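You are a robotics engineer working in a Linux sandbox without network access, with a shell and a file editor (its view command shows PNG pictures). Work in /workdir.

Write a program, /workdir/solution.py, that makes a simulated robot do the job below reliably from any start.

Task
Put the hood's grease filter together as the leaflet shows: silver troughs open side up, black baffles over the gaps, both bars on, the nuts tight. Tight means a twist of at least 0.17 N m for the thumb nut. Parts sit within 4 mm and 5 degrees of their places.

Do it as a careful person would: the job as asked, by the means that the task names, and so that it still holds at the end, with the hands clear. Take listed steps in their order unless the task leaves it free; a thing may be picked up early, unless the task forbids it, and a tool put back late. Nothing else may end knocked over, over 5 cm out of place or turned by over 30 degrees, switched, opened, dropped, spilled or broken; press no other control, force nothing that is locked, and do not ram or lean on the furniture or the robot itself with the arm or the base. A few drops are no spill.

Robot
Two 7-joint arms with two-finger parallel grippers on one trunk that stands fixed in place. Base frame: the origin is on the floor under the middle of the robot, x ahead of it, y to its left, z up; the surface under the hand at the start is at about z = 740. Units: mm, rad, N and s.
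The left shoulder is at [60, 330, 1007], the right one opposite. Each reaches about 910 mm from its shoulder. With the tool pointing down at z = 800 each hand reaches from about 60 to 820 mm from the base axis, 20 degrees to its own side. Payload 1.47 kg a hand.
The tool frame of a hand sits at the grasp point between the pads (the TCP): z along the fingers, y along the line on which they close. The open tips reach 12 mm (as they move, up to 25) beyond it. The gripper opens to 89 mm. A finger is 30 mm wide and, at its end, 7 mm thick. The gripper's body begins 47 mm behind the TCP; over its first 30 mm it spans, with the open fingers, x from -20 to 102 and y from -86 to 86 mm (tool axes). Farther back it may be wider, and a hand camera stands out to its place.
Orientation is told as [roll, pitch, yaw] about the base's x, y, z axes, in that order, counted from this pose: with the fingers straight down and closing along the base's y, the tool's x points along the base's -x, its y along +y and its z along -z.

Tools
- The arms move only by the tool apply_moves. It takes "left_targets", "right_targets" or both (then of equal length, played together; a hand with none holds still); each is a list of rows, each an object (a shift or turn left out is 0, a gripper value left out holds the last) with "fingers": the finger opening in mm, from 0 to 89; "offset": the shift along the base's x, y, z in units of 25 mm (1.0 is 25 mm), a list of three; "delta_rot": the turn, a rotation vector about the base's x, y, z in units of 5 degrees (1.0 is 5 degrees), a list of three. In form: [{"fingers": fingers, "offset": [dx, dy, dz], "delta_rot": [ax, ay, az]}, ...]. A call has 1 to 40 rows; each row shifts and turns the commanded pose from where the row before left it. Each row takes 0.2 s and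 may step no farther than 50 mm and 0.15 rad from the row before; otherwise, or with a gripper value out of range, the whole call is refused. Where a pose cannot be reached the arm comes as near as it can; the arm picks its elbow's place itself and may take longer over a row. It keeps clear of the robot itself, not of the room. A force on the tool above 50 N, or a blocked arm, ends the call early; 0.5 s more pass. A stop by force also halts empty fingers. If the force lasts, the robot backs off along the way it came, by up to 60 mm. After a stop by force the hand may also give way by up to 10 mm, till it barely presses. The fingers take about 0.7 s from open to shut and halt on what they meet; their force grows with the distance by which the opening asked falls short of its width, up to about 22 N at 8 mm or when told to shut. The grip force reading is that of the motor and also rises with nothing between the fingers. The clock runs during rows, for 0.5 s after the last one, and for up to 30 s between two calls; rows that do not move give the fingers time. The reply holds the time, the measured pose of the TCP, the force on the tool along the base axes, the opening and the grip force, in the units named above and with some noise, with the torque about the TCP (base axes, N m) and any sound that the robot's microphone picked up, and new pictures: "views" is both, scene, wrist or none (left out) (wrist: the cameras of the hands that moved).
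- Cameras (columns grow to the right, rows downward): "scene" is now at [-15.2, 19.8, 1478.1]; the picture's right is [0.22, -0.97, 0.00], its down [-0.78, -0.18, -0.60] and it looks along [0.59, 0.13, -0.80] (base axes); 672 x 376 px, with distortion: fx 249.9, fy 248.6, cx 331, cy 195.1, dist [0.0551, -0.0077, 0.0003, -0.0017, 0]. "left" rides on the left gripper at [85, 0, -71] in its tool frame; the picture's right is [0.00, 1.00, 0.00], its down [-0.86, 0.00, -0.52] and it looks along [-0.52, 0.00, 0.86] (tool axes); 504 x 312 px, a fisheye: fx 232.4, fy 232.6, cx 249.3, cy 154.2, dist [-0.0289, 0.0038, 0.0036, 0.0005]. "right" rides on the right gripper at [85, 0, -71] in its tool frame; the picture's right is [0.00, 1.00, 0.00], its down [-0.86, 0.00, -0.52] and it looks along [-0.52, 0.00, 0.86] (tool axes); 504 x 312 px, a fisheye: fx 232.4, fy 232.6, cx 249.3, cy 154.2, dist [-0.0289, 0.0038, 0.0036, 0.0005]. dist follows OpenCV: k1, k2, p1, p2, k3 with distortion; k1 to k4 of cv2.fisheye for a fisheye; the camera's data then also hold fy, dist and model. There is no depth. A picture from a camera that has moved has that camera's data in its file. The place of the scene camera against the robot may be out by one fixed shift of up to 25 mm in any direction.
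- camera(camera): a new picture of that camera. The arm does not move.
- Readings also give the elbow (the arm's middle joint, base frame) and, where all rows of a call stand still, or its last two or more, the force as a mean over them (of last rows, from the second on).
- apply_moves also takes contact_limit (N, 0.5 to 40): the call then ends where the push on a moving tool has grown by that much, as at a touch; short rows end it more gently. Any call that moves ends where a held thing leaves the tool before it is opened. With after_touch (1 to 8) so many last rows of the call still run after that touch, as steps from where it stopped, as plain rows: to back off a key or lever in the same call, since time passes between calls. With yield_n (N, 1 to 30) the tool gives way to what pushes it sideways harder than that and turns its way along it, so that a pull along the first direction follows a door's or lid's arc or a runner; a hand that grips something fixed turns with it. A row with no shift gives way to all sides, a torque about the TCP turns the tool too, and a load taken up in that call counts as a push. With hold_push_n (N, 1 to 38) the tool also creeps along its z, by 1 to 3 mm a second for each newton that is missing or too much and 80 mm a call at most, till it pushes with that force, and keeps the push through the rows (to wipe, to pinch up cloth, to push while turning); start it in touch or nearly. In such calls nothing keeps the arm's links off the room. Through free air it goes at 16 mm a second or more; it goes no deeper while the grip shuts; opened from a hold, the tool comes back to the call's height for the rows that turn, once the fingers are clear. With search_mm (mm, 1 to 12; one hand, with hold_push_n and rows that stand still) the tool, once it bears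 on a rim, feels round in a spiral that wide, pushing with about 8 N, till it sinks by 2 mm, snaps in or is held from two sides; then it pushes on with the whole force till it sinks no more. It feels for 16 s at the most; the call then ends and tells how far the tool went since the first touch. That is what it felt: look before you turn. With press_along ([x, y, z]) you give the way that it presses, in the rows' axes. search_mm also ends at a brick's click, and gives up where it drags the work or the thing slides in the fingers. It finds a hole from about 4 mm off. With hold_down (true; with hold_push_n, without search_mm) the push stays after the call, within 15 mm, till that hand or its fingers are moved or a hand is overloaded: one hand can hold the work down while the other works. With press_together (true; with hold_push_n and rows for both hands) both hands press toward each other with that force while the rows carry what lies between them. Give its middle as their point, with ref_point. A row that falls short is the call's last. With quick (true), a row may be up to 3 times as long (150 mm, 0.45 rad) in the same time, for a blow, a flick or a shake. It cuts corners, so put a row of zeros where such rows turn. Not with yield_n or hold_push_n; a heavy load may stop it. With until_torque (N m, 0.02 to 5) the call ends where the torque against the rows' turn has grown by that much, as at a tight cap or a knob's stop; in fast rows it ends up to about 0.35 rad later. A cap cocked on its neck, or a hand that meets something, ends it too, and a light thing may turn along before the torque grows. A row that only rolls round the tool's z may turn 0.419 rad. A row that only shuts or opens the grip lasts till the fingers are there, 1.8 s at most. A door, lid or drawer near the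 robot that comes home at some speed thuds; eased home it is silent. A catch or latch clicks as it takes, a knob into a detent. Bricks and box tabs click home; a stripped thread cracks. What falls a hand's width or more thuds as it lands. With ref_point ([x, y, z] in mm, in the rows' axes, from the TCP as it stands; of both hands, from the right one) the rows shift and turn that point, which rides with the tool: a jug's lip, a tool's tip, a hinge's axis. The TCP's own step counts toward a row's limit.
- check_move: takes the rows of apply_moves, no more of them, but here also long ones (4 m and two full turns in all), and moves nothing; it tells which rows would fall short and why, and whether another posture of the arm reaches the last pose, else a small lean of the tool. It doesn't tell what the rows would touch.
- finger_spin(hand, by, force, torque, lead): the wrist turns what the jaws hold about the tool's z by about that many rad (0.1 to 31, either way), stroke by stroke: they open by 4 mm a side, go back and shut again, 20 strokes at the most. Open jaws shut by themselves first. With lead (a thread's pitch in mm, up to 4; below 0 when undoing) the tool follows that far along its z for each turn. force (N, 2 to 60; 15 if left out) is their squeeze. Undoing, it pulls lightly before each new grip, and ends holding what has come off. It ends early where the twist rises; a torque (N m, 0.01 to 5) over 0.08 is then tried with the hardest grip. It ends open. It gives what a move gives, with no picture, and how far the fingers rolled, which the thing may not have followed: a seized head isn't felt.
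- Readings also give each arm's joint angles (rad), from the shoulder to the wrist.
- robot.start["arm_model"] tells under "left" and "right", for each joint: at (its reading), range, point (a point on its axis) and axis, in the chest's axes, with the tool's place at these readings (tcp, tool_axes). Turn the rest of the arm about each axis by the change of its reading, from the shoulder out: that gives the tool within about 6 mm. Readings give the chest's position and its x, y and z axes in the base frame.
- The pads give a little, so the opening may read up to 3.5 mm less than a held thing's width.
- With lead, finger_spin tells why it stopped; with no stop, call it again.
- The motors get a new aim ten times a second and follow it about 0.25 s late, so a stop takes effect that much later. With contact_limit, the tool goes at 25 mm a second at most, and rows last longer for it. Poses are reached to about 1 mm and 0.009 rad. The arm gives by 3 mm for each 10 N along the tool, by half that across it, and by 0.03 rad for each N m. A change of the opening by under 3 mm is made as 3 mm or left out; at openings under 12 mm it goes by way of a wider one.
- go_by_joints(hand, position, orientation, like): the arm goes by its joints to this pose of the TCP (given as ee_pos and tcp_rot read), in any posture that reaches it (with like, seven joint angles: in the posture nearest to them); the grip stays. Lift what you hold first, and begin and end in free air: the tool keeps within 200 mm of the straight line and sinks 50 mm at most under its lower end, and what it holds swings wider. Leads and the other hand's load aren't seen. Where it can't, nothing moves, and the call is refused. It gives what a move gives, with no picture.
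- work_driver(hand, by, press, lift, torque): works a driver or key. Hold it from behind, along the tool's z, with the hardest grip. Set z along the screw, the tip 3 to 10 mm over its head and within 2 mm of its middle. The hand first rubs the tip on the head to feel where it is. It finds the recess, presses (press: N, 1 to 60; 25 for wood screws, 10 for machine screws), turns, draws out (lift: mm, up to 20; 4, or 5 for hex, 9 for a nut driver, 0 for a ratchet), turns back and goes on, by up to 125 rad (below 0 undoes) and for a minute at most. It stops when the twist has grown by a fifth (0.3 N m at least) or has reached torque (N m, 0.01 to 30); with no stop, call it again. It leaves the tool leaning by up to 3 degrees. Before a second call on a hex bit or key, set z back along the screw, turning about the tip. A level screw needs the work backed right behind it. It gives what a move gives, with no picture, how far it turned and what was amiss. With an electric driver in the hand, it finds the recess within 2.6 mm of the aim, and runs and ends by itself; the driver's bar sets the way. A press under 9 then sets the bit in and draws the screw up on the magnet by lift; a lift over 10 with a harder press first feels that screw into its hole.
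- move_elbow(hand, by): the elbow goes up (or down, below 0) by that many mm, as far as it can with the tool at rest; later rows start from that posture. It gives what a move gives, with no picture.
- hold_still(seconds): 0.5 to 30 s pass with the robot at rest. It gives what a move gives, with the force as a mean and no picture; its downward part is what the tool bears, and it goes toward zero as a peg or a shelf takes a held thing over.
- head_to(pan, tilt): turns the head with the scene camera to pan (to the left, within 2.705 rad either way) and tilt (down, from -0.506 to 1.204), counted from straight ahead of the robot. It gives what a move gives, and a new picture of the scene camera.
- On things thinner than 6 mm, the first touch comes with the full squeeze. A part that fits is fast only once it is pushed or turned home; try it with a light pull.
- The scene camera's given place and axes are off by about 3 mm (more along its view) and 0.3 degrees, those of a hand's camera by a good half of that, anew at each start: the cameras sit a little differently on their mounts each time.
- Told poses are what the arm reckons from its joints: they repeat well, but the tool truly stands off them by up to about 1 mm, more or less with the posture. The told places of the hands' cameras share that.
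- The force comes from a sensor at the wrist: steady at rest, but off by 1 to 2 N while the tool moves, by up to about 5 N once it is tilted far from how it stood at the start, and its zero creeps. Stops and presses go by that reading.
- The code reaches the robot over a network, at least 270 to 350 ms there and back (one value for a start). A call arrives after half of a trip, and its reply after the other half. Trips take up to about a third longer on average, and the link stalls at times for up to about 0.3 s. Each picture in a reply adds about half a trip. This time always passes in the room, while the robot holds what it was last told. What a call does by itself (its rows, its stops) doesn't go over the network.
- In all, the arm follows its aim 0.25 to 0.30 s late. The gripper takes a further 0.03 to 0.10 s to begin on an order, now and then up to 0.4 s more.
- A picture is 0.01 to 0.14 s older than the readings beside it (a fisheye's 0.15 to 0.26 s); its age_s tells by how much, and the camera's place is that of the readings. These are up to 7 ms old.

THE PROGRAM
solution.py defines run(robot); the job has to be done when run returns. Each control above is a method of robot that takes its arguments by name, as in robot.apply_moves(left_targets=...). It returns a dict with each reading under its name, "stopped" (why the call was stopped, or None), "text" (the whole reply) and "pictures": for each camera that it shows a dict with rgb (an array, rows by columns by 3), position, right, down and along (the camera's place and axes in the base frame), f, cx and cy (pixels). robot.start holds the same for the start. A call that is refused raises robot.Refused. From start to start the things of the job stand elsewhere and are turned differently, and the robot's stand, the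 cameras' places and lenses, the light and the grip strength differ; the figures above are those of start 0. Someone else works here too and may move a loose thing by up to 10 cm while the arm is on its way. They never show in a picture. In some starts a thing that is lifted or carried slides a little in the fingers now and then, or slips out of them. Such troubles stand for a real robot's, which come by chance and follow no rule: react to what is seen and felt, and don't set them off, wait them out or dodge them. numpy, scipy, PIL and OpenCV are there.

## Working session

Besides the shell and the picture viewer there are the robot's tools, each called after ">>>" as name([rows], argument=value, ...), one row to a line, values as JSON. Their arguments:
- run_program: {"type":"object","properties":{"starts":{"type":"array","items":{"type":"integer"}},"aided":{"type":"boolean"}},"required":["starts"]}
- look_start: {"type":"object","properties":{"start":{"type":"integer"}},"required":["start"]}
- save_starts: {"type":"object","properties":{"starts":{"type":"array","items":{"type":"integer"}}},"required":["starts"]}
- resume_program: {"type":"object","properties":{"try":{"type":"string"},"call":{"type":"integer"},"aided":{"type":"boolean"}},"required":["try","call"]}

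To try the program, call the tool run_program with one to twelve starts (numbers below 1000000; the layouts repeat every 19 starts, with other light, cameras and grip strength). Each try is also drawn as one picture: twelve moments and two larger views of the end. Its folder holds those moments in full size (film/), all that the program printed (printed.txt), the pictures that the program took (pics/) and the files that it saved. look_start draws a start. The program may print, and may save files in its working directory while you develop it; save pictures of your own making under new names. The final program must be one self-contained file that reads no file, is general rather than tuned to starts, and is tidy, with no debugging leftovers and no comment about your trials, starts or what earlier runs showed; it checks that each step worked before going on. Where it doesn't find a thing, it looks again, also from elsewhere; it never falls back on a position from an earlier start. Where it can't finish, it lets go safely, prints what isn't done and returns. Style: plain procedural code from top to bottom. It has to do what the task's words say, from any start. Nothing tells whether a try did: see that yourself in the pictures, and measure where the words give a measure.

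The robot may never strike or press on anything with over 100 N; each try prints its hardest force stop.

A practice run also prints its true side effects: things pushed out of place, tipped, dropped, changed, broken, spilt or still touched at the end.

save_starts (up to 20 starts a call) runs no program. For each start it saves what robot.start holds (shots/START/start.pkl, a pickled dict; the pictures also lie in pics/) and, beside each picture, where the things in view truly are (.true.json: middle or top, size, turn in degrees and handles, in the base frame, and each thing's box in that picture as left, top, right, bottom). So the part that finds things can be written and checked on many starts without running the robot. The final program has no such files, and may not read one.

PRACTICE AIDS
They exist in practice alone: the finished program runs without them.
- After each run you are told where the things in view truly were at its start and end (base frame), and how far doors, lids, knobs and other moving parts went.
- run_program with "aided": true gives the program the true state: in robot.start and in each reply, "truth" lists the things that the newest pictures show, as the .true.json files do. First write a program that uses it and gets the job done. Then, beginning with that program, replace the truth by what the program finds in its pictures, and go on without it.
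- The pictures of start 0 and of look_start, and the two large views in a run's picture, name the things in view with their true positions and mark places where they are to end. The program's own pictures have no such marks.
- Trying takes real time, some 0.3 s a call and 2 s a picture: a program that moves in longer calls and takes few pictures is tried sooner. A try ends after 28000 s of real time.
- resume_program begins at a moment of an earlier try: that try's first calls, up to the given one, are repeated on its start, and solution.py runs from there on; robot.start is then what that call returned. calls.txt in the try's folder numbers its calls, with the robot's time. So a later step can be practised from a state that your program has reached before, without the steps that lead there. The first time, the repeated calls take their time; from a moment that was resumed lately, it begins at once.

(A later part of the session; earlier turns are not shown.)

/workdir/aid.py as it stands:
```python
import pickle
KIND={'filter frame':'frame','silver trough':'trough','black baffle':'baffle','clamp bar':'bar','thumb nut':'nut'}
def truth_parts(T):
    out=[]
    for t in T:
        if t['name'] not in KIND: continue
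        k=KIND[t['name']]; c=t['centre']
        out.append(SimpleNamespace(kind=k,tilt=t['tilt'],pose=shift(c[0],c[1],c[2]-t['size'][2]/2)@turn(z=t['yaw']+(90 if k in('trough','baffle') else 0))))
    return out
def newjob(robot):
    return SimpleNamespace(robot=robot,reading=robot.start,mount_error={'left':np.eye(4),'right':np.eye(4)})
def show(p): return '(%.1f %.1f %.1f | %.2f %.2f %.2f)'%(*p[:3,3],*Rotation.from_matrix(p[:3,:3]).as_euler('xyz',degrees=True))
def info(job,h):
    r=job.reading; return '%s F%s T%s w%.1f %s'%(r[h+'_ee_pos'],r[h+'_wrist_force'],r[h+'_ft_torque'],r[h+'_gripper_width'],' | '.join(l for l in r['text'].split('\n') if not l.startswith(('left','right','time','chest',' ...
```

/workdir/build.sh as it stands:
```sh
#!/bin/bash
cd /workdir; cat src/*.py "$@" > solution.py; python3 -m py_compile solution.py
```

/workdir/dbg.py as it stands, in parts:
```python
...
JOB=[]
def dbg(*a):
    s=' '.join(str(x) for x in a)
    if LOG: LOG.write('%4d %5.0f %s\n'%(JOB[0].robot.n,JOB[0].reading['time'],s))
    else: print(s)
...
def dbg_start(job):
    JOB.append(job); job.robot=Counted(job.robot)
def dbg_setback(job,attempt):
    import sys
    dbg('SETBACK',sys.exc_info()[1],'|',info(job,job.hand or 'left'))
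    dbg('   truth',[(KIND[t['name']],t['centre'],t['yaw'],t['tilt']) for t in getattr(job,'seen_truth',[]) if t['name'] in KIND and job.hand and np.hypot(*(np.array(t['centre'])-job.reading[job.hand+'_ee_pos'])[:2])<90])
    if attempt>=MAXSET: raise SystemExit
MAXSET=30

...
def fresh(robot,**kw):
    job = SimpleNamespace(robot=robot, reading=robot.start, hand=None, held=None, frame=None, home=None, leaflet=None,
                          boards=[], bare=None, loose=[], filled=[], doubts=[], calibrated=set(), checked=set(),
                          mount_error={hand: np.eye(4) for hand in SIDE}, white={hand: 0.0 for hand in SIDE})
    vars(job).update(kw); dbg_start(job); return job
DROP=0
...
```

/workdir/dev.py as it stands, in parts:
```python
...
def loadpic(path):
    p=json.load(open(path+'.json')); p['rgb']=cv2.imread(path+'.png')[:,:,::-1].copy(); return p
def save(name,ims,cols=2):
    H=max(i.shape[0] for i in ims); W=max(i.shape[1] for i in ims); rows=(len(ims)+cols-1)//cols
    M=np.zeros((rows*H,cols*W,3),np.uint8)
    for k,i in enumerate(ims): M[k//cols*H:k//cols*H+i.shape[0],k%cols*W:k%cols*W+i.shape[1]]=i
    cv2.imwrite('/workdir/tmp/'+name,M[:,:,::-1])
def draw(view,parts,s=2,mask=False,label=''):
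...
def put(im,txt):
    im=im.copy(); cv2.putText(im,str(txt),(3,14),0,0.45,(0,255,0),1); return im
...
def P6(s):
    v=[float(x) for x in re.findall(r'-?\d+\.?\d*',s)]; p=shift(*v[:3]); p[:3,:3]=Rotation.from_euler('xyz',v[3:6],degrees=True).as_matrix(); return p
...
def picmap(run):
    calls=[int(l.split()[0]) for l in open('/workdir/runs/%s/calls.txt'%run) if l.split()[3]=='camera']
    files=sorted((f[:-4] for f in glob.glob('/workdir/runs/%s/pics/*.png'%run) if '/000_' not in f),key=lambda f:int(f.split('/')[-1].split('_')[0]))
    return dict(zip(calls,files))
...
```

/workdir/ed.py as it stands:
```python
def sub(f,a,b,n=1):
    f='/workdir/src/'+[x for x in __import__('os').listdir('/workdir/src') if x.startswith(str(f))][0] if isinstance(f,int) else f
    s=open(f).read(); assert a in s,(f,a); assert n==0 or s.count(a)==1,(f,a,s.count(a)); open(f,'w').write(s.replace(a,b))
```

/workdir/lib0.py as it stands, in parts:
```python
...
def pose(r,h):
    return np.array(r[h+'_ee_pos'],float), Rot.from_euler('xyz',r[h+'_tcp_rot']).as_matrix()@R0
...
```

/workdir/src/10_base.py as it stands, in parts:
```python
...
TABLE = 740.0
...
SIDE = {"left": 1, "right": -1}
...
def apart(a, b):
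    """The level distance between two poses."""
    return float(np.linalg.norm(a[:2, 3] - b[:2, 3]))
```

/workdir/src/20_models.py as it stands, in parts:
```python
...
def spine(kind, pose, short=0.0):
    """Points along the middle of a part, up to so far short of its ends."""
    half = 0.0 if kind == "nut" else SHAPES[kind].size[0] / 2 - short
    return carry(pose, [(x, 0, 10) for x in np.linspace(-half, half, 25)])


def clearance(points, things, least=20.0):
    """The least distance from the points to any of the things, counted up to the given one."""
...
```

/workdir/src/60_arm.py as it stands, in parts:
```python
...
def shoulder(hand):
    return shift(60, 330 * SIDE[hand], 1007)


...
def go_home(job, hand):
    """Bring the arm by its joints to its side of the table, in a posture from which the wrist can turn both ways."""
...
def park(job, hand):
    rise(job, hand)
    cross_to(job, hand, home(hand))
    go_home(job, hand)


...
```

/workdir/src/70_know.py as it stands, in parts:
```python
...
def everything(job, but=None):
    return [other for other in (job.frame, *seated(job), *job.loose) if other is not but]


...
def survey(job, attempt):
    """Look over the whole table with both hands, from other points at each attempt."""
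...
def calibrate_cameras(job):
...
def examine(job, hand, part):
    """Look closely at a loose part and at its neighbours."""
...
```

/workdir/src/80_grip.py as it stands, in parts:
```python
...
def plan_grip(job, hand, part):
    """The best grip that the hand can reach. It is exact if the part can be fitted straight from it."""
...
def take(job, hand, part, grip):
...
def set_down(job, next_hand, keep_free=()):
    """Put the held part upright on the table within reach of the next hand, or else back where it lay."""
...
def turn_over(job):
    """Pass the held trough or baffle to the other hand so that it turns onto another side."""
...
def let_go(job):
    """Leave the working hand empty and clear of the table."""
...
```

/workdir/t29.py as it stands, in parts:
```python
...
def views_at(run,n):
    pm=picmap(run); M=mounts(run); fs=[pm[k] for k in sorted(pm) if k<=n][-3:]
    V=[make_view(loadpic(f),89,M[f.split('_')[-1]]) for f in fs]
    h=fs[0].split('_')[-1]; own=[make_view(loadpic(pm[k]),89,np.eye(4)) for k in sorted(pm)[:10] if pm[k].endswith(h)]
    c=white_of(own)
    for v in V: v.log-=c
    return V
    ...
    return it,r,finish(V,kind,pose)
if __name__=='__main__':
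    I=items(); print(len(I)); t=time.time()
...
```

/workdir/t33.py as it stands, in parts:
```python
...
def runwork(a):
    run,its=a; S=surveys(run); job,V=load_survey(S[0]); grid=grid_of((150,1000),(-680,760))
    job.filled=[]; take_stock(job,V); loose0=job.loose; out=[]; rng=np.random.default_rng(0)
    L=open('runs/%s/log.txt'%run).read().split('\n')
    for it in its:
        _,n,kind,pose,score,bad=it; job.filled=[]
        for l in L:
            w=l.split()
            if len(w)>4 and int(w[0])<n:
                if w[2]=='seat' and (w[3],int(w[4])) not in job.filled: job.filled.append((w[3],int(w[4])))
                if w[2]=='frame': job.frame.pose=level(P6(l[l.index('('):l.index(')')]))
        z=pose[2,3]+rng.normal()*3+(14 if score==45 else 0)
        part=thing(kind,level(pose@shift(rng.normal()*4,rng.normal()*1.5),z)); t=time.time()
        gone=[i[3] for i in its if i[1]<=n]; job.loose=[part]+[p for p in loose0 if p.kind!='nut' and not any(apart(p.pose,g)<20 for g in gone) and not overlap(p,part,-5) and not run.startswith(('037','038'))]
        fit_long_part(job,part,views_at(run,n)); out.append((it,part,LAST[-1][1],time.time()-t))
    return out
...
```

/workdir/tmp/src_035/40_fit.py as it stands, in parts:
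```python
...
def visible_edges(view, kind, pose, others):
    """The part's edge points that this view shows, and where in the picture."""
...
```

```bash
cd /workdir && cat > /tmp/e6.py <<'EOF'
from ed import sub
sub(70,'''    shown, possible = (sum(len(visible_edges(view, form, pose, screen)[0]) for view in views) for screen in (others, ()))
    return 0.1 * (points[:, 2].min() < TABLE or clearance(points, job.boards) == 0) + 0.5 - 0.5 * shown / (possible + 1)
''','''    buried = points[:, 2].min() < TABLE or clearance(points, job.boards) == 0
    shown, whole = (sum(len(visible_edges(view, form, pose, screen)[0]) for view in views) for screen in (others, ()))
    return 0.1 * buried + 0.6 * (1 - shown / (whole + 1)) ** 2
''')
EOF
python3 - < /tmp/e6.py
cat > exp19.py <<'EOF'
real_run=run
def run(robot):
    global LEAN,WIDTH
    job=fresh(robot)
    go_home(job,'left'); go_home(job,'right'); survey(job,0); calibrate_cameras(job)
    done=[]; pick=int(robot.start['left_ee_pos'][0])%2
    for kind,LEAN,WIDTH in ((('trough',45,16),('baffle',90,31),('trough',90,30)) if pick else (('trough',45,16),('baffle',45,14))):
        try:
            part=min((p for p in job.loose if p.kind==kind and p.pose[2,3]>743 and not any(p is q for q in done)),key=lambda p:p.pose[0,3])
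            done.append(part)
            hand=min(SIDE,key=lambda h:apart(shoulder(h),part.pose))
            examine(job,hand,part); grip=plan_grip(job,hand,part)
            if not grip: continue
            take(job,hand,part,grip)
            turn_over(job)
            if LEAN==45: job.held.form='sidelong'
            set_down(job,job.hand); dbg('FLIPPED',kind,LEAN,show(job.loose[-1].pose))
        except (Setback,robot.Refused,ValueError) as e:
            print(kind,LEAN,e); dbg_setback(job,0); let_go(job)
    park(job,job.hand); del LEAN,WIDTH
    counted=job.robot; counted.start=job.reading; JOB.clear(); real_run(counted)
EOF
sed -i 's/    JOB.append(job); job.robot=Counted(job.robot)/    JOB.append(job); job.robot=job.robot if isinstance(job.robot,Counted) else Counted(job.robot)/; s/^MAXSET=30/MAXSET=6/' dbg.py
./build.sh aid.py dbg.py exp19.py; cat rep.py ends.py
```

```text
import sys,glob,re
# short report of runs with a given prefix
for d in sorted(glob.glob('/workdir/runs/%s_*'%sys.argv[1]),key=lambda d:int(d.split('start')[1])):
    try: L=open(d+'/log.txt').read().split('\n')
    except Exception: print(d,'no log'); continue
    P=open(d+'/printed.txt').read().strip().split('\n')
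    n=lambda k:sum(k in l for l in L)
    print(d.split('/')[-1],L[-2][:10],'exam',n(' examine '),'down',n(' down ('),'laid',n(' laid '),'stir',n(' stir '),'seat',n(' seat '),'taps',n(' tap '),'|',P[-1][:100])
    for i,l in enumerate(L):
        if 'SETBACK' in l: print('    ',l.split('|')[0][:130])
import re,sys,numpy as np
P={'silver trough':[(x,0,752) for x in(-96,-48,0,48,96)],'black baffle':[(x,0,757) for x in(-72,-24,24,72)],'clamp bar':[(0,y,775) for y in(-85,85)],'thumb nut':[(a*123.5,b*85,777) for a in(1,-1) for b in(1,-1)]}
for l in open(sys.argv[1]):
    s,t=l.split('|'); it=[(n.strip(),np.array(eval(p)),float(a)) for n,p,a in re.findall(r'([a-z ]+) middle (\[.*?\]), turned (\S+) degrees',t)]
    _,c,a=it[0]; R=np.array([[np.cos(np.radians(a)),np.sin(np.radians(a))],[-np.sin(np.radians(a)),np.cos(np.radians(a))]])
    out={}
    for n,p,b in it[1:]:
        q=np.r_[R@(p-c)[:2],p[2]]; d=np.linalg.norm(np.array(P[n])-q,axis=1); k=d.argmin()
        ang=0 if 'nut' in n else abs((b-a+90)%180-90)
        out.setdefault(n,[]).append((k,d[k],ang))
    print(s,'  '.join('%s %d/%d %.1fmm %.0fdeg'%(n.split()[1],len({k for k,_,_ in v}),len(P[n]),max(d for _,d,_ in v),max(x for _,_,x in v)) for n,v in out.items()))
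```

>>> run_program(starts=[301,305,311,314])

```text
start 301: the program ran to its end; ended at 2039 s after 760 calls; force stops 0; side effects: none; picture: runs/039_start301/film.png
truly, at the start (base frame, mm): filter frame middle [572.0, 47.0, 759.0], turned -97.0 degrees; silver trough middle [460.0, 413.0, 753.0], turned 179.0 degrees; silver trough middle [565.0, 315.0, 756.0], turned 0.0 degrees; silver trough middle [625.0, 315.0, 756.0], turned 0.0 degrees; silver trough middle [685.0, 315.0, 756.0], turned 0.0 degrees; silver trough middle [745.0, 315.0, 756.0], turned 0.0 degrees; black baffle middle [546.0, -231.0, 755.0], turned -1.0 degrees; black baffle middle [606.0, -231.0, 755.0], turned -1.0 degrees; black baffle middle [666.0, -232.0, 755.0], turned -1.0 degrees; black baffle middle [726.0, -233.0, 755.0], turned -1.0 degrees; clamp bar middle [630.0, 453.0, 759.0], turned 0.0 degrees; clamp bar middle [609.0, -369.0, 759.0], turned -1.0 degrees; thumb nut middle [487.0, -150.0, 755.0], turned -91.0 degrees; thumb nut middle [461.0, -197.0, 755.0], turned -168.0 degrees; thumb nut middle [486.0, -260.0, 755.0], turned -91.0 degrees; thumb nut middle [467.0, -326.0, 755.0], turned -112.0 degrees
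truly, at the end (base frame, mm): filter frame middle [571.0, 47.0, 759.0], turned -96.0 degrees; silver trough middle [566.0, -1.0, 752.0], turned 84.0 degrees; silver trough middle [561.0, -49.0, 752.0], turned -96.0 degrees; silver trough middle [581.0, 142.0, 752.0], turned 84.0 degrees; silver trough middle [576.0, 95.0, 752.0], turned 84.0 degrees; silver trough middle [570.0, 46.0, 752.0], turned 84.0 degrees; black baffle middle [562.0, -26.0, 757.0], turned -96.0 degrees; black baffle middle [568.0, 22.0, 757.0], turned -96.0 degrees; black baffle middle [574.0, 70.0, 757.0], turned -96.0 degrees; black baffle middle [579.0, 119.0, 757.0], turned -96.0 degrees; clamp bar middle [486.0, 56.0, 775.0], turned -96.0 degrees; clamp bar middle [656.0, 38.0, 775.0], turned 84.0 degrees; thumb nut middle [669.0, 160.0, 777.0], turned 159.0 degrees; thumb nut middle [473.0, -66.0, 777.0], turned -57.0 degrees; thumb nut middle [500.0, 178.0, 777.0], turned -79.0 degrees; thumb nut middle [642.0, -85.0, 777.0], turned -16.0 degrees
The filter is assembled and its nuts are tight.

start 305: the program ran to its end; ended at 2090 s after 761 calls; force stops 0; side effects: none; picture: runs/039_start305/film.png
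truly, at the start (base frame, mm): filter frame middle [581.0, 11.0, 759.0], turned 10.0 degrees; silver trough middle [458.0, 247.0, 755.0], turned -146.0 degrees; silver trough middle [565.0, 265.0, 756.0], turned 0.0 degrees; silver trough middle [625.0, 265.0, 756.0], turned 0.0 degrees; silver trough middle [685.0, 265.0, 756.0], turned 0.0 degrees; silver trough middle [745.0, 265.0, 756.0], turned 0.0 degrees; black baffle middle [565.0, -240.0, 755.0], turned -176.0 degrees; black baffle middle [615.0, -283.0, 755.0], turned 1.0 degrees; black baffle middle [673.0, -243.0, 755.0], turned -174.0 degrees; black baffle middle [735.0, -279.0, 755.0], turned 1.0 degrees; clamp bar middle [630.0, 403.0, 759.0], turned 0.0 degrees; clamp bar middle [623.0, -420.0, 759.0], turned 1.0 degrees; thumb nut middle [678.0, -370.0, 755.0], turned -179.0 degrees; thumb nut middle [494.0, -261.0, 755.0], turned -89.0 degrees; thumb nut middle [446.0, -259.0, 752.0], turned -86.0 degrees; thumb nut middle [478.0, -354.0, 755.0], turned -174.0 degrees
truly, at the end (base frame, mm): filter frame middle [565.0, 8.0, 759.0], turned 10.0 degrees; silver trough middle [660.0, 24.0, 752.0], turned -170.0 degrees; silver trough middle [613.0, 16.0, 752.0], turned 10.0 degrees; silver trough middle [565.0, 8.0, 752.0], turned 10.0 degrees; silver trough middle [518.0, 0.0, 752.0], turned 10.0 degrees; silver trough middle [471.0, -8.0, 752.0], turned -170.0 degrees; black baffle middle [638.0, 20.0, 757.0], turned -170.0 degrees; black baffle middle [589.0, 13.0, 757.0], turned 10.0 degrees; black baffle middle [542.0, 3.0, 757.0], turned -171.0 degrees; black baffle middle [495.0, -4.0, 757.0], turned 10.0 degrees; clamp bar middle [551.0, 91.0, 775.0], turned 10.0 degrees; clamp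 bar middle [580.0, -76.0, 775.0], turned 10.0 degrees; thumb nut middle [429.0, 71.0, 777.0], turned -84.0 degrees; thumb nut middle [458.0, -97.0, 777.0], turned 7.0 degrees; thumb nut middle [672.0, 113.0, 777.0], turned 102.0 degrees; thumb nut middle [701.0, -55.0, 777.0], turned -68.0 degrees
baffle 45 the left arm was stopped: stopped in row 10 (left hand): the held thing left the tool; the commanded pose is now the measured one
Setback: the right arm was stopped: stopped in row 4 (right hand): the held thing left the tool; the commanded pose is now the measured one
The filter is assembled and its nuts are tight.

start 311: the program ran to its end; ended at 2539 s after 1041 calls; force stops 0; side effects: none; picture: runs/039_start311/film.png
truly, at the start (base frame, mm): filter frame middle [589.0, 57.0, 759.0], turned -175.0 degrees; silver trough middle [485.0, 293.0, 756.0], turned -177.0 degrees; silver trough middle [557.0, 323.0, 756.0], turned 3.0 degrees; silver trough middle [617.0, 327.0, 756.0], turned 3.0 degrees; silver trough middle [677.0, 330.0, 756.0], turned 3.0 degrees; silver trough middle [737.0, 333.0, 756.0], turned 3.0 degrees; black baffle middle [565.0, -235.0, 755.0], turned 0.0 degrees; black baffle middle [625.0, -235.0, 755.0], turned 0.0 degrees; black baffle middle [685.0, -235.0, 755.0], turned 0.0 degrees; black baffle middle [745.0, -235.0, 755.0], turned 0.0 degrees; clamp bar middle [638.0, 461.0, 759.0], turned 7.0 degrees; clamp bar middle [524.0, -370.0, 759.0], turned -1.0 degrees; thumb nut middle [476.0, -137.0, 755.0], turned 47.0 degrees; thumb nut middle [461.0, -320.0, 749.0], turned -136.0 degrees; thumb nut middle [746.0, -374.0, 755.0], turned 134.0 degrees; thumb nut middle [505.0, -320.0, 755.0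], turned -90.0 degrees
truly, at the end (base frame, mm): filter frame middle [586.0, 53.0, 759.0], turned -175.0 degrees; silver trough middle [491.0, 45.0, 752.0], turned -175.0 degrees; silver trough middle [682.0, 61.0, 752.0], turned 5.0 degrees; silver trough middle [634.0, 57.0, 752.0], turned 5.0 degrees; silver trough middle [586.0, 53.0, 752.0], turned 5.0 degrees; silver trough middle [539.0, 49.0, 752.0], turned 5.0 degrees; black baffle middle [658.0, 59.0, 757.0], turned 5.0 degrees; black baffle middle [611.0, 56.0, 757.0], turned 5.0 degrees; black baffle middle [562.0, 51.0, 757.0], turned 5.0 degrees; black baffle middle [514.0, 47.0, 757.0], turned -175.0 degrees; clamp bar middle [579.0, 137.0, 775.0], turned 5.0 degrees; clamp bar middle [594.0, -31.0, 775.0], turned 5.0 degrees; thumb nut middle [456.0, 127.0, 777.0], turned 52.0 degrees; thumb nut middle [717.0, -20.0, 777.0], turned -66.0 degrees; thumb nut middle [701.0, 149.0, 777.0], turned 126.0 degrees; thumb nut middle [472.0, -42.0, 777.0], turned -130.0 degrees
Setback: the fingers met something on their way to the trough
Setback: the trough is not where it was seen
The filter is assembled and its nuts are tight.

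start 314: the program ran to its end; ended at 2340 s after 878 calls; force stops 0; side effects: none; picture: runs/039_start314/film.png
truly, at the start (base frame, mm): filter frame middle [572.0, 46.0, 759.0], turned -94.0 degrees; silver trough middle [487.0, 311.0, 756.0], turned 3.0 degrees; silver trough middle [547.0, 314.0, 756.0], turned 3.0 degrees; silver trough middle [607.0, 317.0, 756.0], turned 3.0 degrees; silver trough middle [667.0, 320.0, 756.0], turned 3.0 degrees; silver trough middle [727.0, 323.0, 756.0], turned 3.0 degrees; black baffle middle [561.0, -223.0, 755.0], turned 0.0 degrees; black baffle middle [621.0, -223.0, 755.0], turned 0.0 degrees; black baffle middle [681.0, -223.0, 755.0], turned 0.0 degrees; black baffle middle [741.0, -224.0, 755.0], turned 0.0 degrees; clamp bar middle [605.0, 455.0, 759.0], turned 3.0 degrees; clamp bar middle [625.0, -361.0, 759.0], turned 0.0 degrees; thumb nut middle [501.0, -142.0, 755.0], turned -90.0 degrees; thumb nut middle [459.0, -208.0, 752.0], turned 159.0 degrees; thumb nut middle [458.0, -134.0, 751.0], turned 98.0 degrees; thumb nut middle [466.0, -300.0, 755.0], turned -90.0 degrees
truly, at the end (base frame, mm): filter frame middle [567.0, 44.0, 759.0], turned -94.0 degrees; silver trough middle [574.0, 140.0, 752.0], turned 86.0 degrees; silver trough middle [570.0, 92.0, 752.0], turned 86.0 degrees; silver trough middle [567.0, 44.0, 752.0], turned 86.0 degrees; silver trough middle [563.0, -4.0, 752.0], turned 86.0 degrees; silver trough middle [560.0, -52.0, 752.0], turned 86.0 degrees; black baffle middle [572.0, 117.0, 757.0], turned 86.0 degrees; black baffle middle [562.0, -28.0, 757.0], turned -95.0 degrees; black baffle middle [566.0, 19.0, 757.0], turned -94.0 degrees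; black baffle middle [568.0, 68.0, 757.0], turned -94.0 degrees; clamp bar middle [651.0, 37.0, 775.0], turned -94.0 degrees; clamp bar middle [483.0, 51.0, 775.0], turned 86.0 degrees; thumb nut middle [473.0, -72.0, 777.0], turned -11.0 degrees; thumb nut middle [661.0, 160.0, 777.0], turned -173.0 degrees; thumb nut middle [491.0, 173.0, 777.0], turned 63.0 degrees; thumb nut middle [642.0, -85.0, 777.0], turned -22.0 degrees
Setback: the left arm was stopped: stopped in row 2 (left hand): the held thing left the tool; the commanded pose is now the measured one
The filter is assembled and its nuts are tight.
```

```bash
cd /workdir; for s in 301 305 311 314; do echo == $s; grep -E "FLIPPED|FORM|SHORT|SETBACK|REFUSED|stock|^ *[0-9]+ +[0-9]+ +(trough|baffle) \(" runs/039_start$s/log.txt | cut -c1-170 | tail -n +4; done
```

```text
== 301
  73   158 FLIPPED trough 45 (410.5 173.1 740.0 | 0.00 0.00 -90.00)
 108   236 FLIPPED baffle 45 (350.5 48.1 740.0 | 0.00 0.00 90.00)
 134   278 stock frame (570.9 47.1 740.0 | -0.00 -0.00 83.56) 1.31 ['1.31', '0.72', '0.70'] leaflet [800.  45.] 0.98 3
 134   278     trough (623,314,746|0.93) (684,315,746|0.91) (460,412,743|0.86) (743,314,747|0.86) (418,173,753|0.60)
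 134   278     baffle (726,-231,746|1.09) (666,-230,746|1.05) (606,-230,746|1.05) (354,47,751|0.80)
 154   328 examine left trough (409.3 172.9 739.8 | 2.95 0.39 90.38) 0.76  FORM sidelong
 189   402 examine right trough (351.9 -201.5 740.9 | 4.02 -0.74 -90.19) 0.79  FORM baffle
 370   729 examine left baffle (348.9 48.1 740.0 | -1.32 -0.06 90.14) 0.83  FORM sidelong
 403   804 examine right baffle (352.3 -202.8 741.8 | -2.18 1.20 -89.89) 0.78  FORM trough
== 305
  73   158 FLIPPED trough 45 (382.3 -64.1 740.0 | 0.00 0.00 -90.00)
 105   228 SETBACK the left arm was stopped: stopped in row 10 (left hand): the held thing left the tool; the commanded pose is now the measured one | [352.1, 185.5, 851.
 132   269 stock frame (580.9 10.3 740.0 | 0.00 0.00 9.68) 1.30 ['1.30', '0.70', '0.84'] leaflet [800. -12.] 0.95 2
 132   269     trough (631,264,744|0.88) (570,263,750|0.84) (687,265,747|0.81) (746,264,749|0.80) (390,-65,749|0.50)
 132   269     baffle (336,271,739|1.09) (734,-280,745|1.06) (615,-283,743|1.02) (672,-244,745|0.93)
 172   355 examine right trough (383.9 -62.8 741.5 | 3.21 -0.61 89.51) 0.72  FORM sidelong
 207   432 examine left trough (404.5 236.9 740.9 | 5.21 -0.64 90.29) 0.67  FORM baffle
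 546  1064 SETBACK the right arm was stopped: stopped in row 4 (right hand): the held thing left the tool; the commanded pose is now the measured one | [427.8, -259.9, 82
 570  1108 stock frame (566.2 8.3 740.0 | -0.00 0.00 9.36) 0.93 ['0.93', '0.71', '0.67'] leaflet [800. -12.] 0.95 2
== 311
  73   156 FLIPPED trough 45 (370.5 56.1 740.0 | 0.00 0.00 -90.00)
 108   233 FLIPPED baffle 90 (410.5 331.1 740.0 | 0.00 0.00 90.00)
 143   311 FLIPPED trough 90 (310.5 56.1 740.0 | 0.00 0.00 -90.00)
 169   352 stock frame (588.7 55.1 740.0 | -0.00 0.00 4.85) 1.20 ['1.20', '0.62', '0.62'] leaflet [800.  42.] 0.96 3
 169   352     trough (678,328,745|0.89) (618,325,744|0.89) (739,332,745|0.81) (313,56,742|0.59) (364,54,750|0.56)
 169   352     baffle (743,-236,747|1.09) (683,-236,748|1.05) (623,-236,748|1.01) (413,328,737|0.91)
 206   430 examine left trough (315.3 57.0 740.6 | -13.01 -0.98 90.34) 0.71  FORM baffle
 269   570 examine left trough (371.7 57.9 741.4 | 3.53 1.02 89.83) 0.77  FORM sidelong
 306   657 examine left trough (255.2 258.8 739.4 | 11.98 1.84 -89.52) 0.74  FORM baffle
 349   723 examine left trough (254.9 258.2 741.3 | 10.95 1.02 -89.91) 0.73  FORM baffle
 395   784 examine left trough (255.0 258.4 740.0 | 11.61 1.54 -89.80) 0.73  FORM baffle
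 441   846 examine left trough (255.0 258.4 740.3 | 11.85 1.80 -89.83) 0.73  FORM baffle
 470   872 examine left trough (255.4 259.3 741.0 | 12.56 -0.32 -89.67) 0.71  FORM baffle
 480   882 SETBACK the fingers met something on their way to the trough | [243.2, 214.4, 798.3] F[-0.4, 0.7, 0.4] T[-0.13, -0.04, 0.03] w43.6 
 504   923 stock frame (553.9 51.6 740.0 | -0.00 0.00 5.87) 1.33 ['1.33', '0.86', '0.76'] leaflet [800.  42.] 0.96 3
 504   923     trough (275,253,759|0.58)
 504   923     baffle (745,-234,748|1.07) (684,-234,748|1.05) (624,-234,747|1.04) (412,330,738|0.98)
 512   942 SETBACK the trough is not where it was seen | [241.1, 223.2, 833.9] F[-0.1, 0.8, 0.2] T[-0.11, 0.0, 0.01] w88.8 
 535   982 stock frame (552.9 51.8 740.0 | -0.00 0.00 5.77) 1.36 ['1.36', '0.82', '0.89'] leaflet [800.  42.] 0.96 3
 535   982     trough (251,258,738|0.70)
 535   982     baffle (685,-235,747|1.01) (744,-232,751|1.01) (625,-235,747|0.97) (413,326,738|0.86)
 543  1004 examine left trough (251.6 258.4 742.0 | 4.13 -0.02 90.41) 0.71  FORM baffle
 608  1138 examine left baffle (412.8 331.8 739.9 | -5.46 0.35 89.90) 0.79  FORM trough
== 314
  72   158 FLIPPED trough 45 (391.2 45.8 740.0 | 0.00 0.00 -90.00)
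 105   233 FLIPPED baffle 90 (391.2 345.8 740.0 | 0.00 0.00 90.00)
 140   309 FLIPPED trough 90 (331.2 45.8 740.0 | 0.00 0.00 -90.00)
 166   351 stock frame (572.2 46.3 740.0 | -0.00 0.00 85.93) 1.38 ['1.38', '0.89', '0.73'] leaflet [800.  44.] 0.91 3
 166   351     trough (606,317,744|0.89) (667,320,743|0.88) (727,324,742|0.84) (331,50,738|0.81) (379,47,749|0.69)
 166   351     baffle (680,-223,749|1.07) (741,-224,749|1.05) (620,-222,749|1.03) (391,342,737|0.88)
 186   401 examine left trough (334.5 48.5 740.4 | -14.67 -0.93 90.30) 0.73  FORM baffle
 194   415 SETBACK the left arm was stopped: stopped in row 2 (left hand): the held thing left the tool; the commanded pose is now the measured one | [326.3, 31.1, 777.9]
 218   456 stock frame (571.6 45.7 740.0 | -0.00 -0.00 85.97) 1.40 ['1.40', '0.78', '0.89'] leaflet [800.  44.] 0.91 3
 218   456     trough (666,318,747|0.92) (606,315,747|0.89) (727,322,745|0.87) (394,44,760|0.73) (351,43,737|0.66)
 218   456     baffle (740,-223,748|1.07) (620,-222,748|1.06) (680,-223,748|1.04) (390,342,740|1.04)
 226   476 examine left trough (354.2 44.6 740.0 | 3.01 -0.92 89.72) 0.76  FORM baffle
 232   485 examine left trough (391.9 45.0 741.2 | 1.40 0.73 90.46) 0.78  FORM sidelong
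 269   570 examine left trough (292.7 246.3 740.1 | 13.04 1.52 -89.78) 0.73  FORM baffle
 330   694 examine left trough (353.5 44.0 741.3 | 3.76 -0.24 89.35) 0.76  FORM baffle
 464   942 examine left baffle (390.6 344.0 741.1 | -2.22 0.50 89.93) 0.82  FORM trough
```

```bash
cd /workdir && awk '$1>=269 && $1<=480' runs/039_start311/log.txt | cut -c1-170 | grep -v "aim" | head -50; cat > t35.py <<'EOF'
exec(open('t29.py').read().split("if __name__")[0])
ims=[]
for run,n in (('039_start311',206),('039_start311',306),('039_start311',349),('039_start314',269)):
    l=[l for l in open('runs/%s/log.txt'%run) if l.split()[0]==str(n) and 'examine' in l][0]; p=P6(l[l.index('('):l.index(')')])
    ims+=[draw(v,[('baffle',p)] if k==1 else [],1,label='%s %d'%(run,n)) for k,v in enumerate(views_at(run,n))]
save('a.png',ims,3)
EOF
python3 t35.py; ls runs/039_start311 runs/039_start311/film | head -30
```

```text
 269   570    forms [('trough', np.float64(0.52), 749), ('baffle', np.float64(0.57), 755), ('sidelong', np.float64(0.77), 741)]
 269   570 examine left trough (371.7 57.9 741.4 | 3.53 1.02 89.83) 0.77  FORM sidelong
 270   570    grip w14/27 room 5.0 shallow 0.0 exact 1 cost -10.5
 272   575    near (373.4 43.4 777.7 | 0.00 0.00 89.93) seen 0.83 0.7
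 277   583    shut [372.9, 43.2, 777.5] F[-0.3, 0.3, 0.8] T[-0.05, 0.0, 0.0] w15.5 
 285   607    taken [439.7, -13.6, 953.9] F[-0.3, 0.5, 0.3] T[-0.25, -0.03, 0.02] w30.4  [495.3, 15.8, 955.9] F[0.6, 0.2, 0.0] T[0.16, 0.06, -0.2] w15.5 
 296   640    down (251.8 297.8 765.3 | 0.00 0.00 -90.00) above 3.0 True
 306   657    forms [('trough', np.float64(0.61), 740), ('baffle', np.float64(0.74), 739), ('sidelong', np.float64(0.59), 739)]
 306   657 examine left trough (255.2 258.8 739.4 | 11.98 1.84 -89.52) 0.74  FORM baffle
 325   673    forms [('trough', np.float64(0.88), 748), ('baffle', np.float64(0.77), 749), ('sidelong', np.float64(0.56), 745)]
 325   673 examine left trough (618.9 326.8 748.2 | 0.59 0.05 93.16) 0.82  
 326   673    grip w30/43 room 5.0 shallow 0.0 exact 1 cost -10.5
 328   678    near (619.9 311.9 775.7 | 0.00 -0.00 93.16) seen 0.88 0.7
 332   685    shut [620.0, 312.1, 775.4] F[0.1, 0.4, 0.6] T[-0.13, -0.01, 0.02] w30.0 
 335   690    hold (-16.0 0.0 27.4 | -0.00 0.10 -0.07) 0.75
 335   690    frame (552.1 55.8 739.8 | -0.00 -0.00 5.78) 0.80 
 337   694    laid 19.0 [601.8, 43.9, 790.3] F[0.3, 0.4, -0.1] T[-0.07, 0.03, 0.0] w30.0 stopped in row 5 (left ha
 338   702    stir 3.6 [601.3, 44.3, 774.9] F[-0.1, 0.5, -0.4] T[-0.09, -0.01, 0.01] w30.0 
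 339   710    stir -0.1 [600.4, 43.2, 771.2] F[0.5, 0.4, 0.7] T[-0.16, 0.02, 0.02] w30.0 
 343   714    seat trough 3 (-1.1 -0.8 -0.9 | 0.39 0.22 -0.05) 0.81
 349   723    forms [('trough', np.float64(0.58), 739), ('baffle', np.float64(0.73), 741), ('sidelong', np.float64(0.56), 739)]
 349   723 examine left trough (254.9 258.2 741.3 | 10.95 1.02 -89.91) 0.73  FORM baffle
 369   739    forms [('trough', np.float64(0.85), 748), ('baffle', np.float64(0.73), 749), ('sidelong', np.float64(0.53), 745)]
 369   739 examine left trough (678.9 329.9 748.3 | 0.30 0.18 93.22) 0.79  
 370   739    grip w30/43 room 5.0 shallow 0.0 exact 1 cost -10.5
 372   744    near (679.8 314.9 775.7 | 0.00 0.00 93.22) seen 0.84 0.4
 377   753    shut [680.2, 315.6, 775.5] F[0.0, 0.1, 0.4] T[0.01, -0.01, -0.02] w30.0 
 380   757    hold (-15.6 -0.1 27.7 | -0.03 0.17 0.02) 0.80
 380   757    frame (552.4 54.2 739.8 | -0.00 -0.00 5.83) 0.84 
 384   763    laid 18.8 [554.6, 37.9, 790.4] F[0.0, 0.4, -0.8] T[-0.08, 0.0, 0.0] w30.0 stopped in row 4 (left han
 385   772    stir -0.1 [553.9, 38.3, 771.4] F[-0.4, -0.3, 3.0] T[0.23, 0.09, 0.05] w30.0 
 389   776    seat trough 2 (-0.8 -1.2 -0.9 | 0.83 0.06 0.06) 0.87
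 395   784    forms [('trough', np.float64(0.6), 739), ('baffle', np.float64(0.73), 740), ('sidelong', np.float64(0.6), 739)]
 395   784 examine left trough (255.0 258.4 740.0 | 11.61 1.54 -89.80) 0.73  FORM baffle
 415   801    forms [('trough', np.float64(0.83), 747), ('baffle', np.float64(0.69), 751), ('sidelong', np.float64(0.53), 749)]
 415   801 examine left trough (738.6 333.1 747.2 | 0.98 -0.39 93.18) 0.77  
 416   801    grip w30/43 room 5.0 shallow 0.0 exact 1 cost -10.5
 418   805    near (739.5 318.0 775.7 | 0.00 -0.00 93.16) seen 0.84 0.3
 423   814    shut [739.4, 317.7, 775.4] F[-0.2, 0.6, 0.1] T[-0.15, -0.04, -0.01] w30.0 
 426   819    hold (-15.9 -0.0 27.0 | -0.03 -0.00 -0.02) 0.80
 426   819    frame (552.9 53.2 739.9 | -0.00 0.00 5.82) 0.82 
 430   825    laid 19.5 [507.0, 32.1, 790.5] F[-0.4, 0.8, -0.1] T[-0.18, -0.04, 0.0] w30.0 stopped in row 4 (left 
 431   833    stir 0.6 [507.2, 31.9, 771.6] F[-0.8, 0.2, 2.2] T[-0.35, -0.08, 0.0] w30.0 
 435   838    seat trough 1 (-0.8 -1.2 -0.6 | 1.45 0.02 0.17) 0.85
 441   846    forms [('trough', np.float64(0.58), 738), ('baffle', np.float64(0.73), 740), ('sidelong', np.float64(0.6), 739)]
 441   846 examine left trough (255.0 258.4 740.3 | 11.85 1.80 -89.83) 0.73  FORM baffle
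 458   855    near (252.5 258.2 783.2 | 0.00 0.00 60.00) seen 0.69 0.8
 463   863    dragged [-2. 36.  0.] [253.3, 259.2, 780.6] F[-0.1, -0.2, 2.2] T[-0.11, -0.11, 0.0] w0.0 
 470   872    forms [('trough', np.float64(0.6), 739), ('baffle', np.float64(0.71), 741), ('sidelong', np.float64(0.57), 741)]
 470   872 examine left trough (255.4 259.3 741.0 | 12.56 -0.32 -89.67) 0.71  FORM baffle
runs/039_start311:
calls.txt
film
film.png
joints.txt
log.txt
pics
printed.txt
solution.py

runs/039_start311/film:
00_0s.png
01_59s.png
02_128s.png
03_210s.png
04_332s.png
05_516s.png
06_801s.png
07_995s.png
08_1231s.png
09_1522s.png
10_2092s.png
11_2539s.png
```

View /workdir/tmp/a.png

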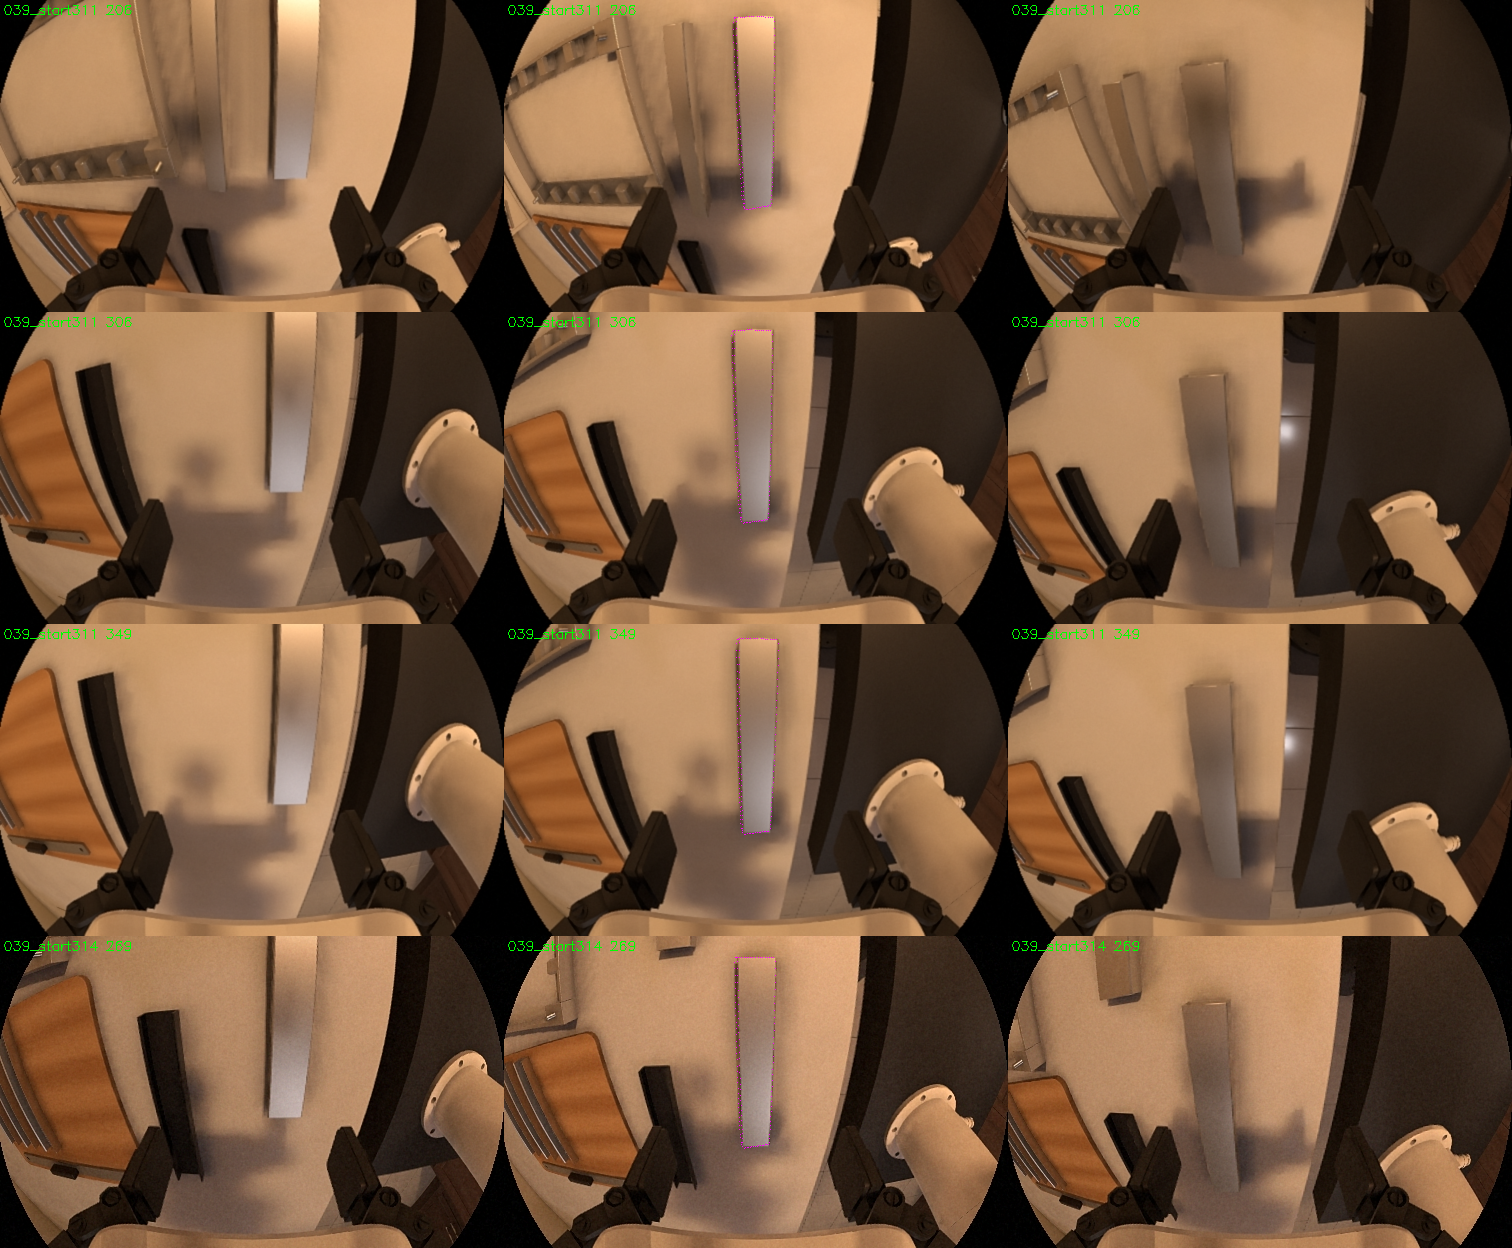

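```bash
cd /workdir && cat > /tmp/e7.py <<'EOF'
from ed import sub
sub(70,'''    nearly_flat = tilt < 12 if part.kind == "nut" else tilt < 8 and pitch < 2
''','''    alone = clearance(spine(part.form, part.pose), everything(job, but=part) + job.boards, 25) == 25
    nearly_flat = tilt < 12 if part.kind == "nut" else tilt < 8 and pitch < 2 or alone and tilt < 20
''')
sub(70,"[(f[2], round(f[0], 2), round(f[3][2, 3])) for f in findings]","['%s %.2f %d' % (f[2], f[0], f[3][2, 3]) for f in findings]")
EOF
python3 - < /tmp/e7.py
cat > lastview.py <<'EOF'
exec(open('dev.py').read())
# the last view of the whole frame in each run
ims=[]
for d in sorted(glob.glob('runs/%s_*'%sys.argv[1]),key=lambda d:int(d.split('start')[1])):
    fs=sorted((f[:-4] for f in glob.glob(d+'/pics/*.png') if 'scene' not in f),key=lambda f:int(f.split('/')[-1].split('_')[0]))
    ims+=[put(loadpic(f)['rgb'],d[5:]) for f in fs[-1:]]
save('last.png',ims,min(3,len(ims)) if len(ims)!=4 else 2)
EOF
python3 lastview.py 039
```

```text
(no output)
```

View /workdir/tmp/last.png

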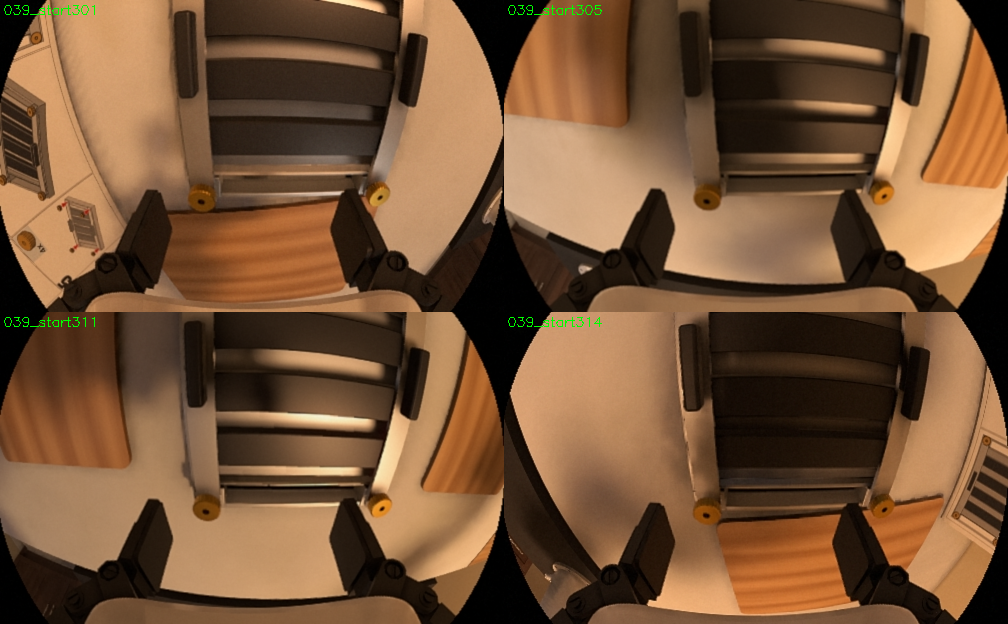

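```bash
cd /workdir && cat > exp20.py <<'EOF'
real_run=run
def run(robot):
    global DROP,DROPKINDS,DROPMAX,RNG,MAXSET
    seed=int(abs(robot.start['pictures']['left']['rgb'].astype(int).sum()))
    RNG=np.random.default_rng(seed); DROP=0.16; DROPMAX=5; DROPKINDS=('trough','baffle','bar','nut'); MAXSET=16
    real_run(robot)
EOF
./build.sh aid.py dbg.py exp20.py; cp -r src tmp/src_040
```

```text
(no output)
```

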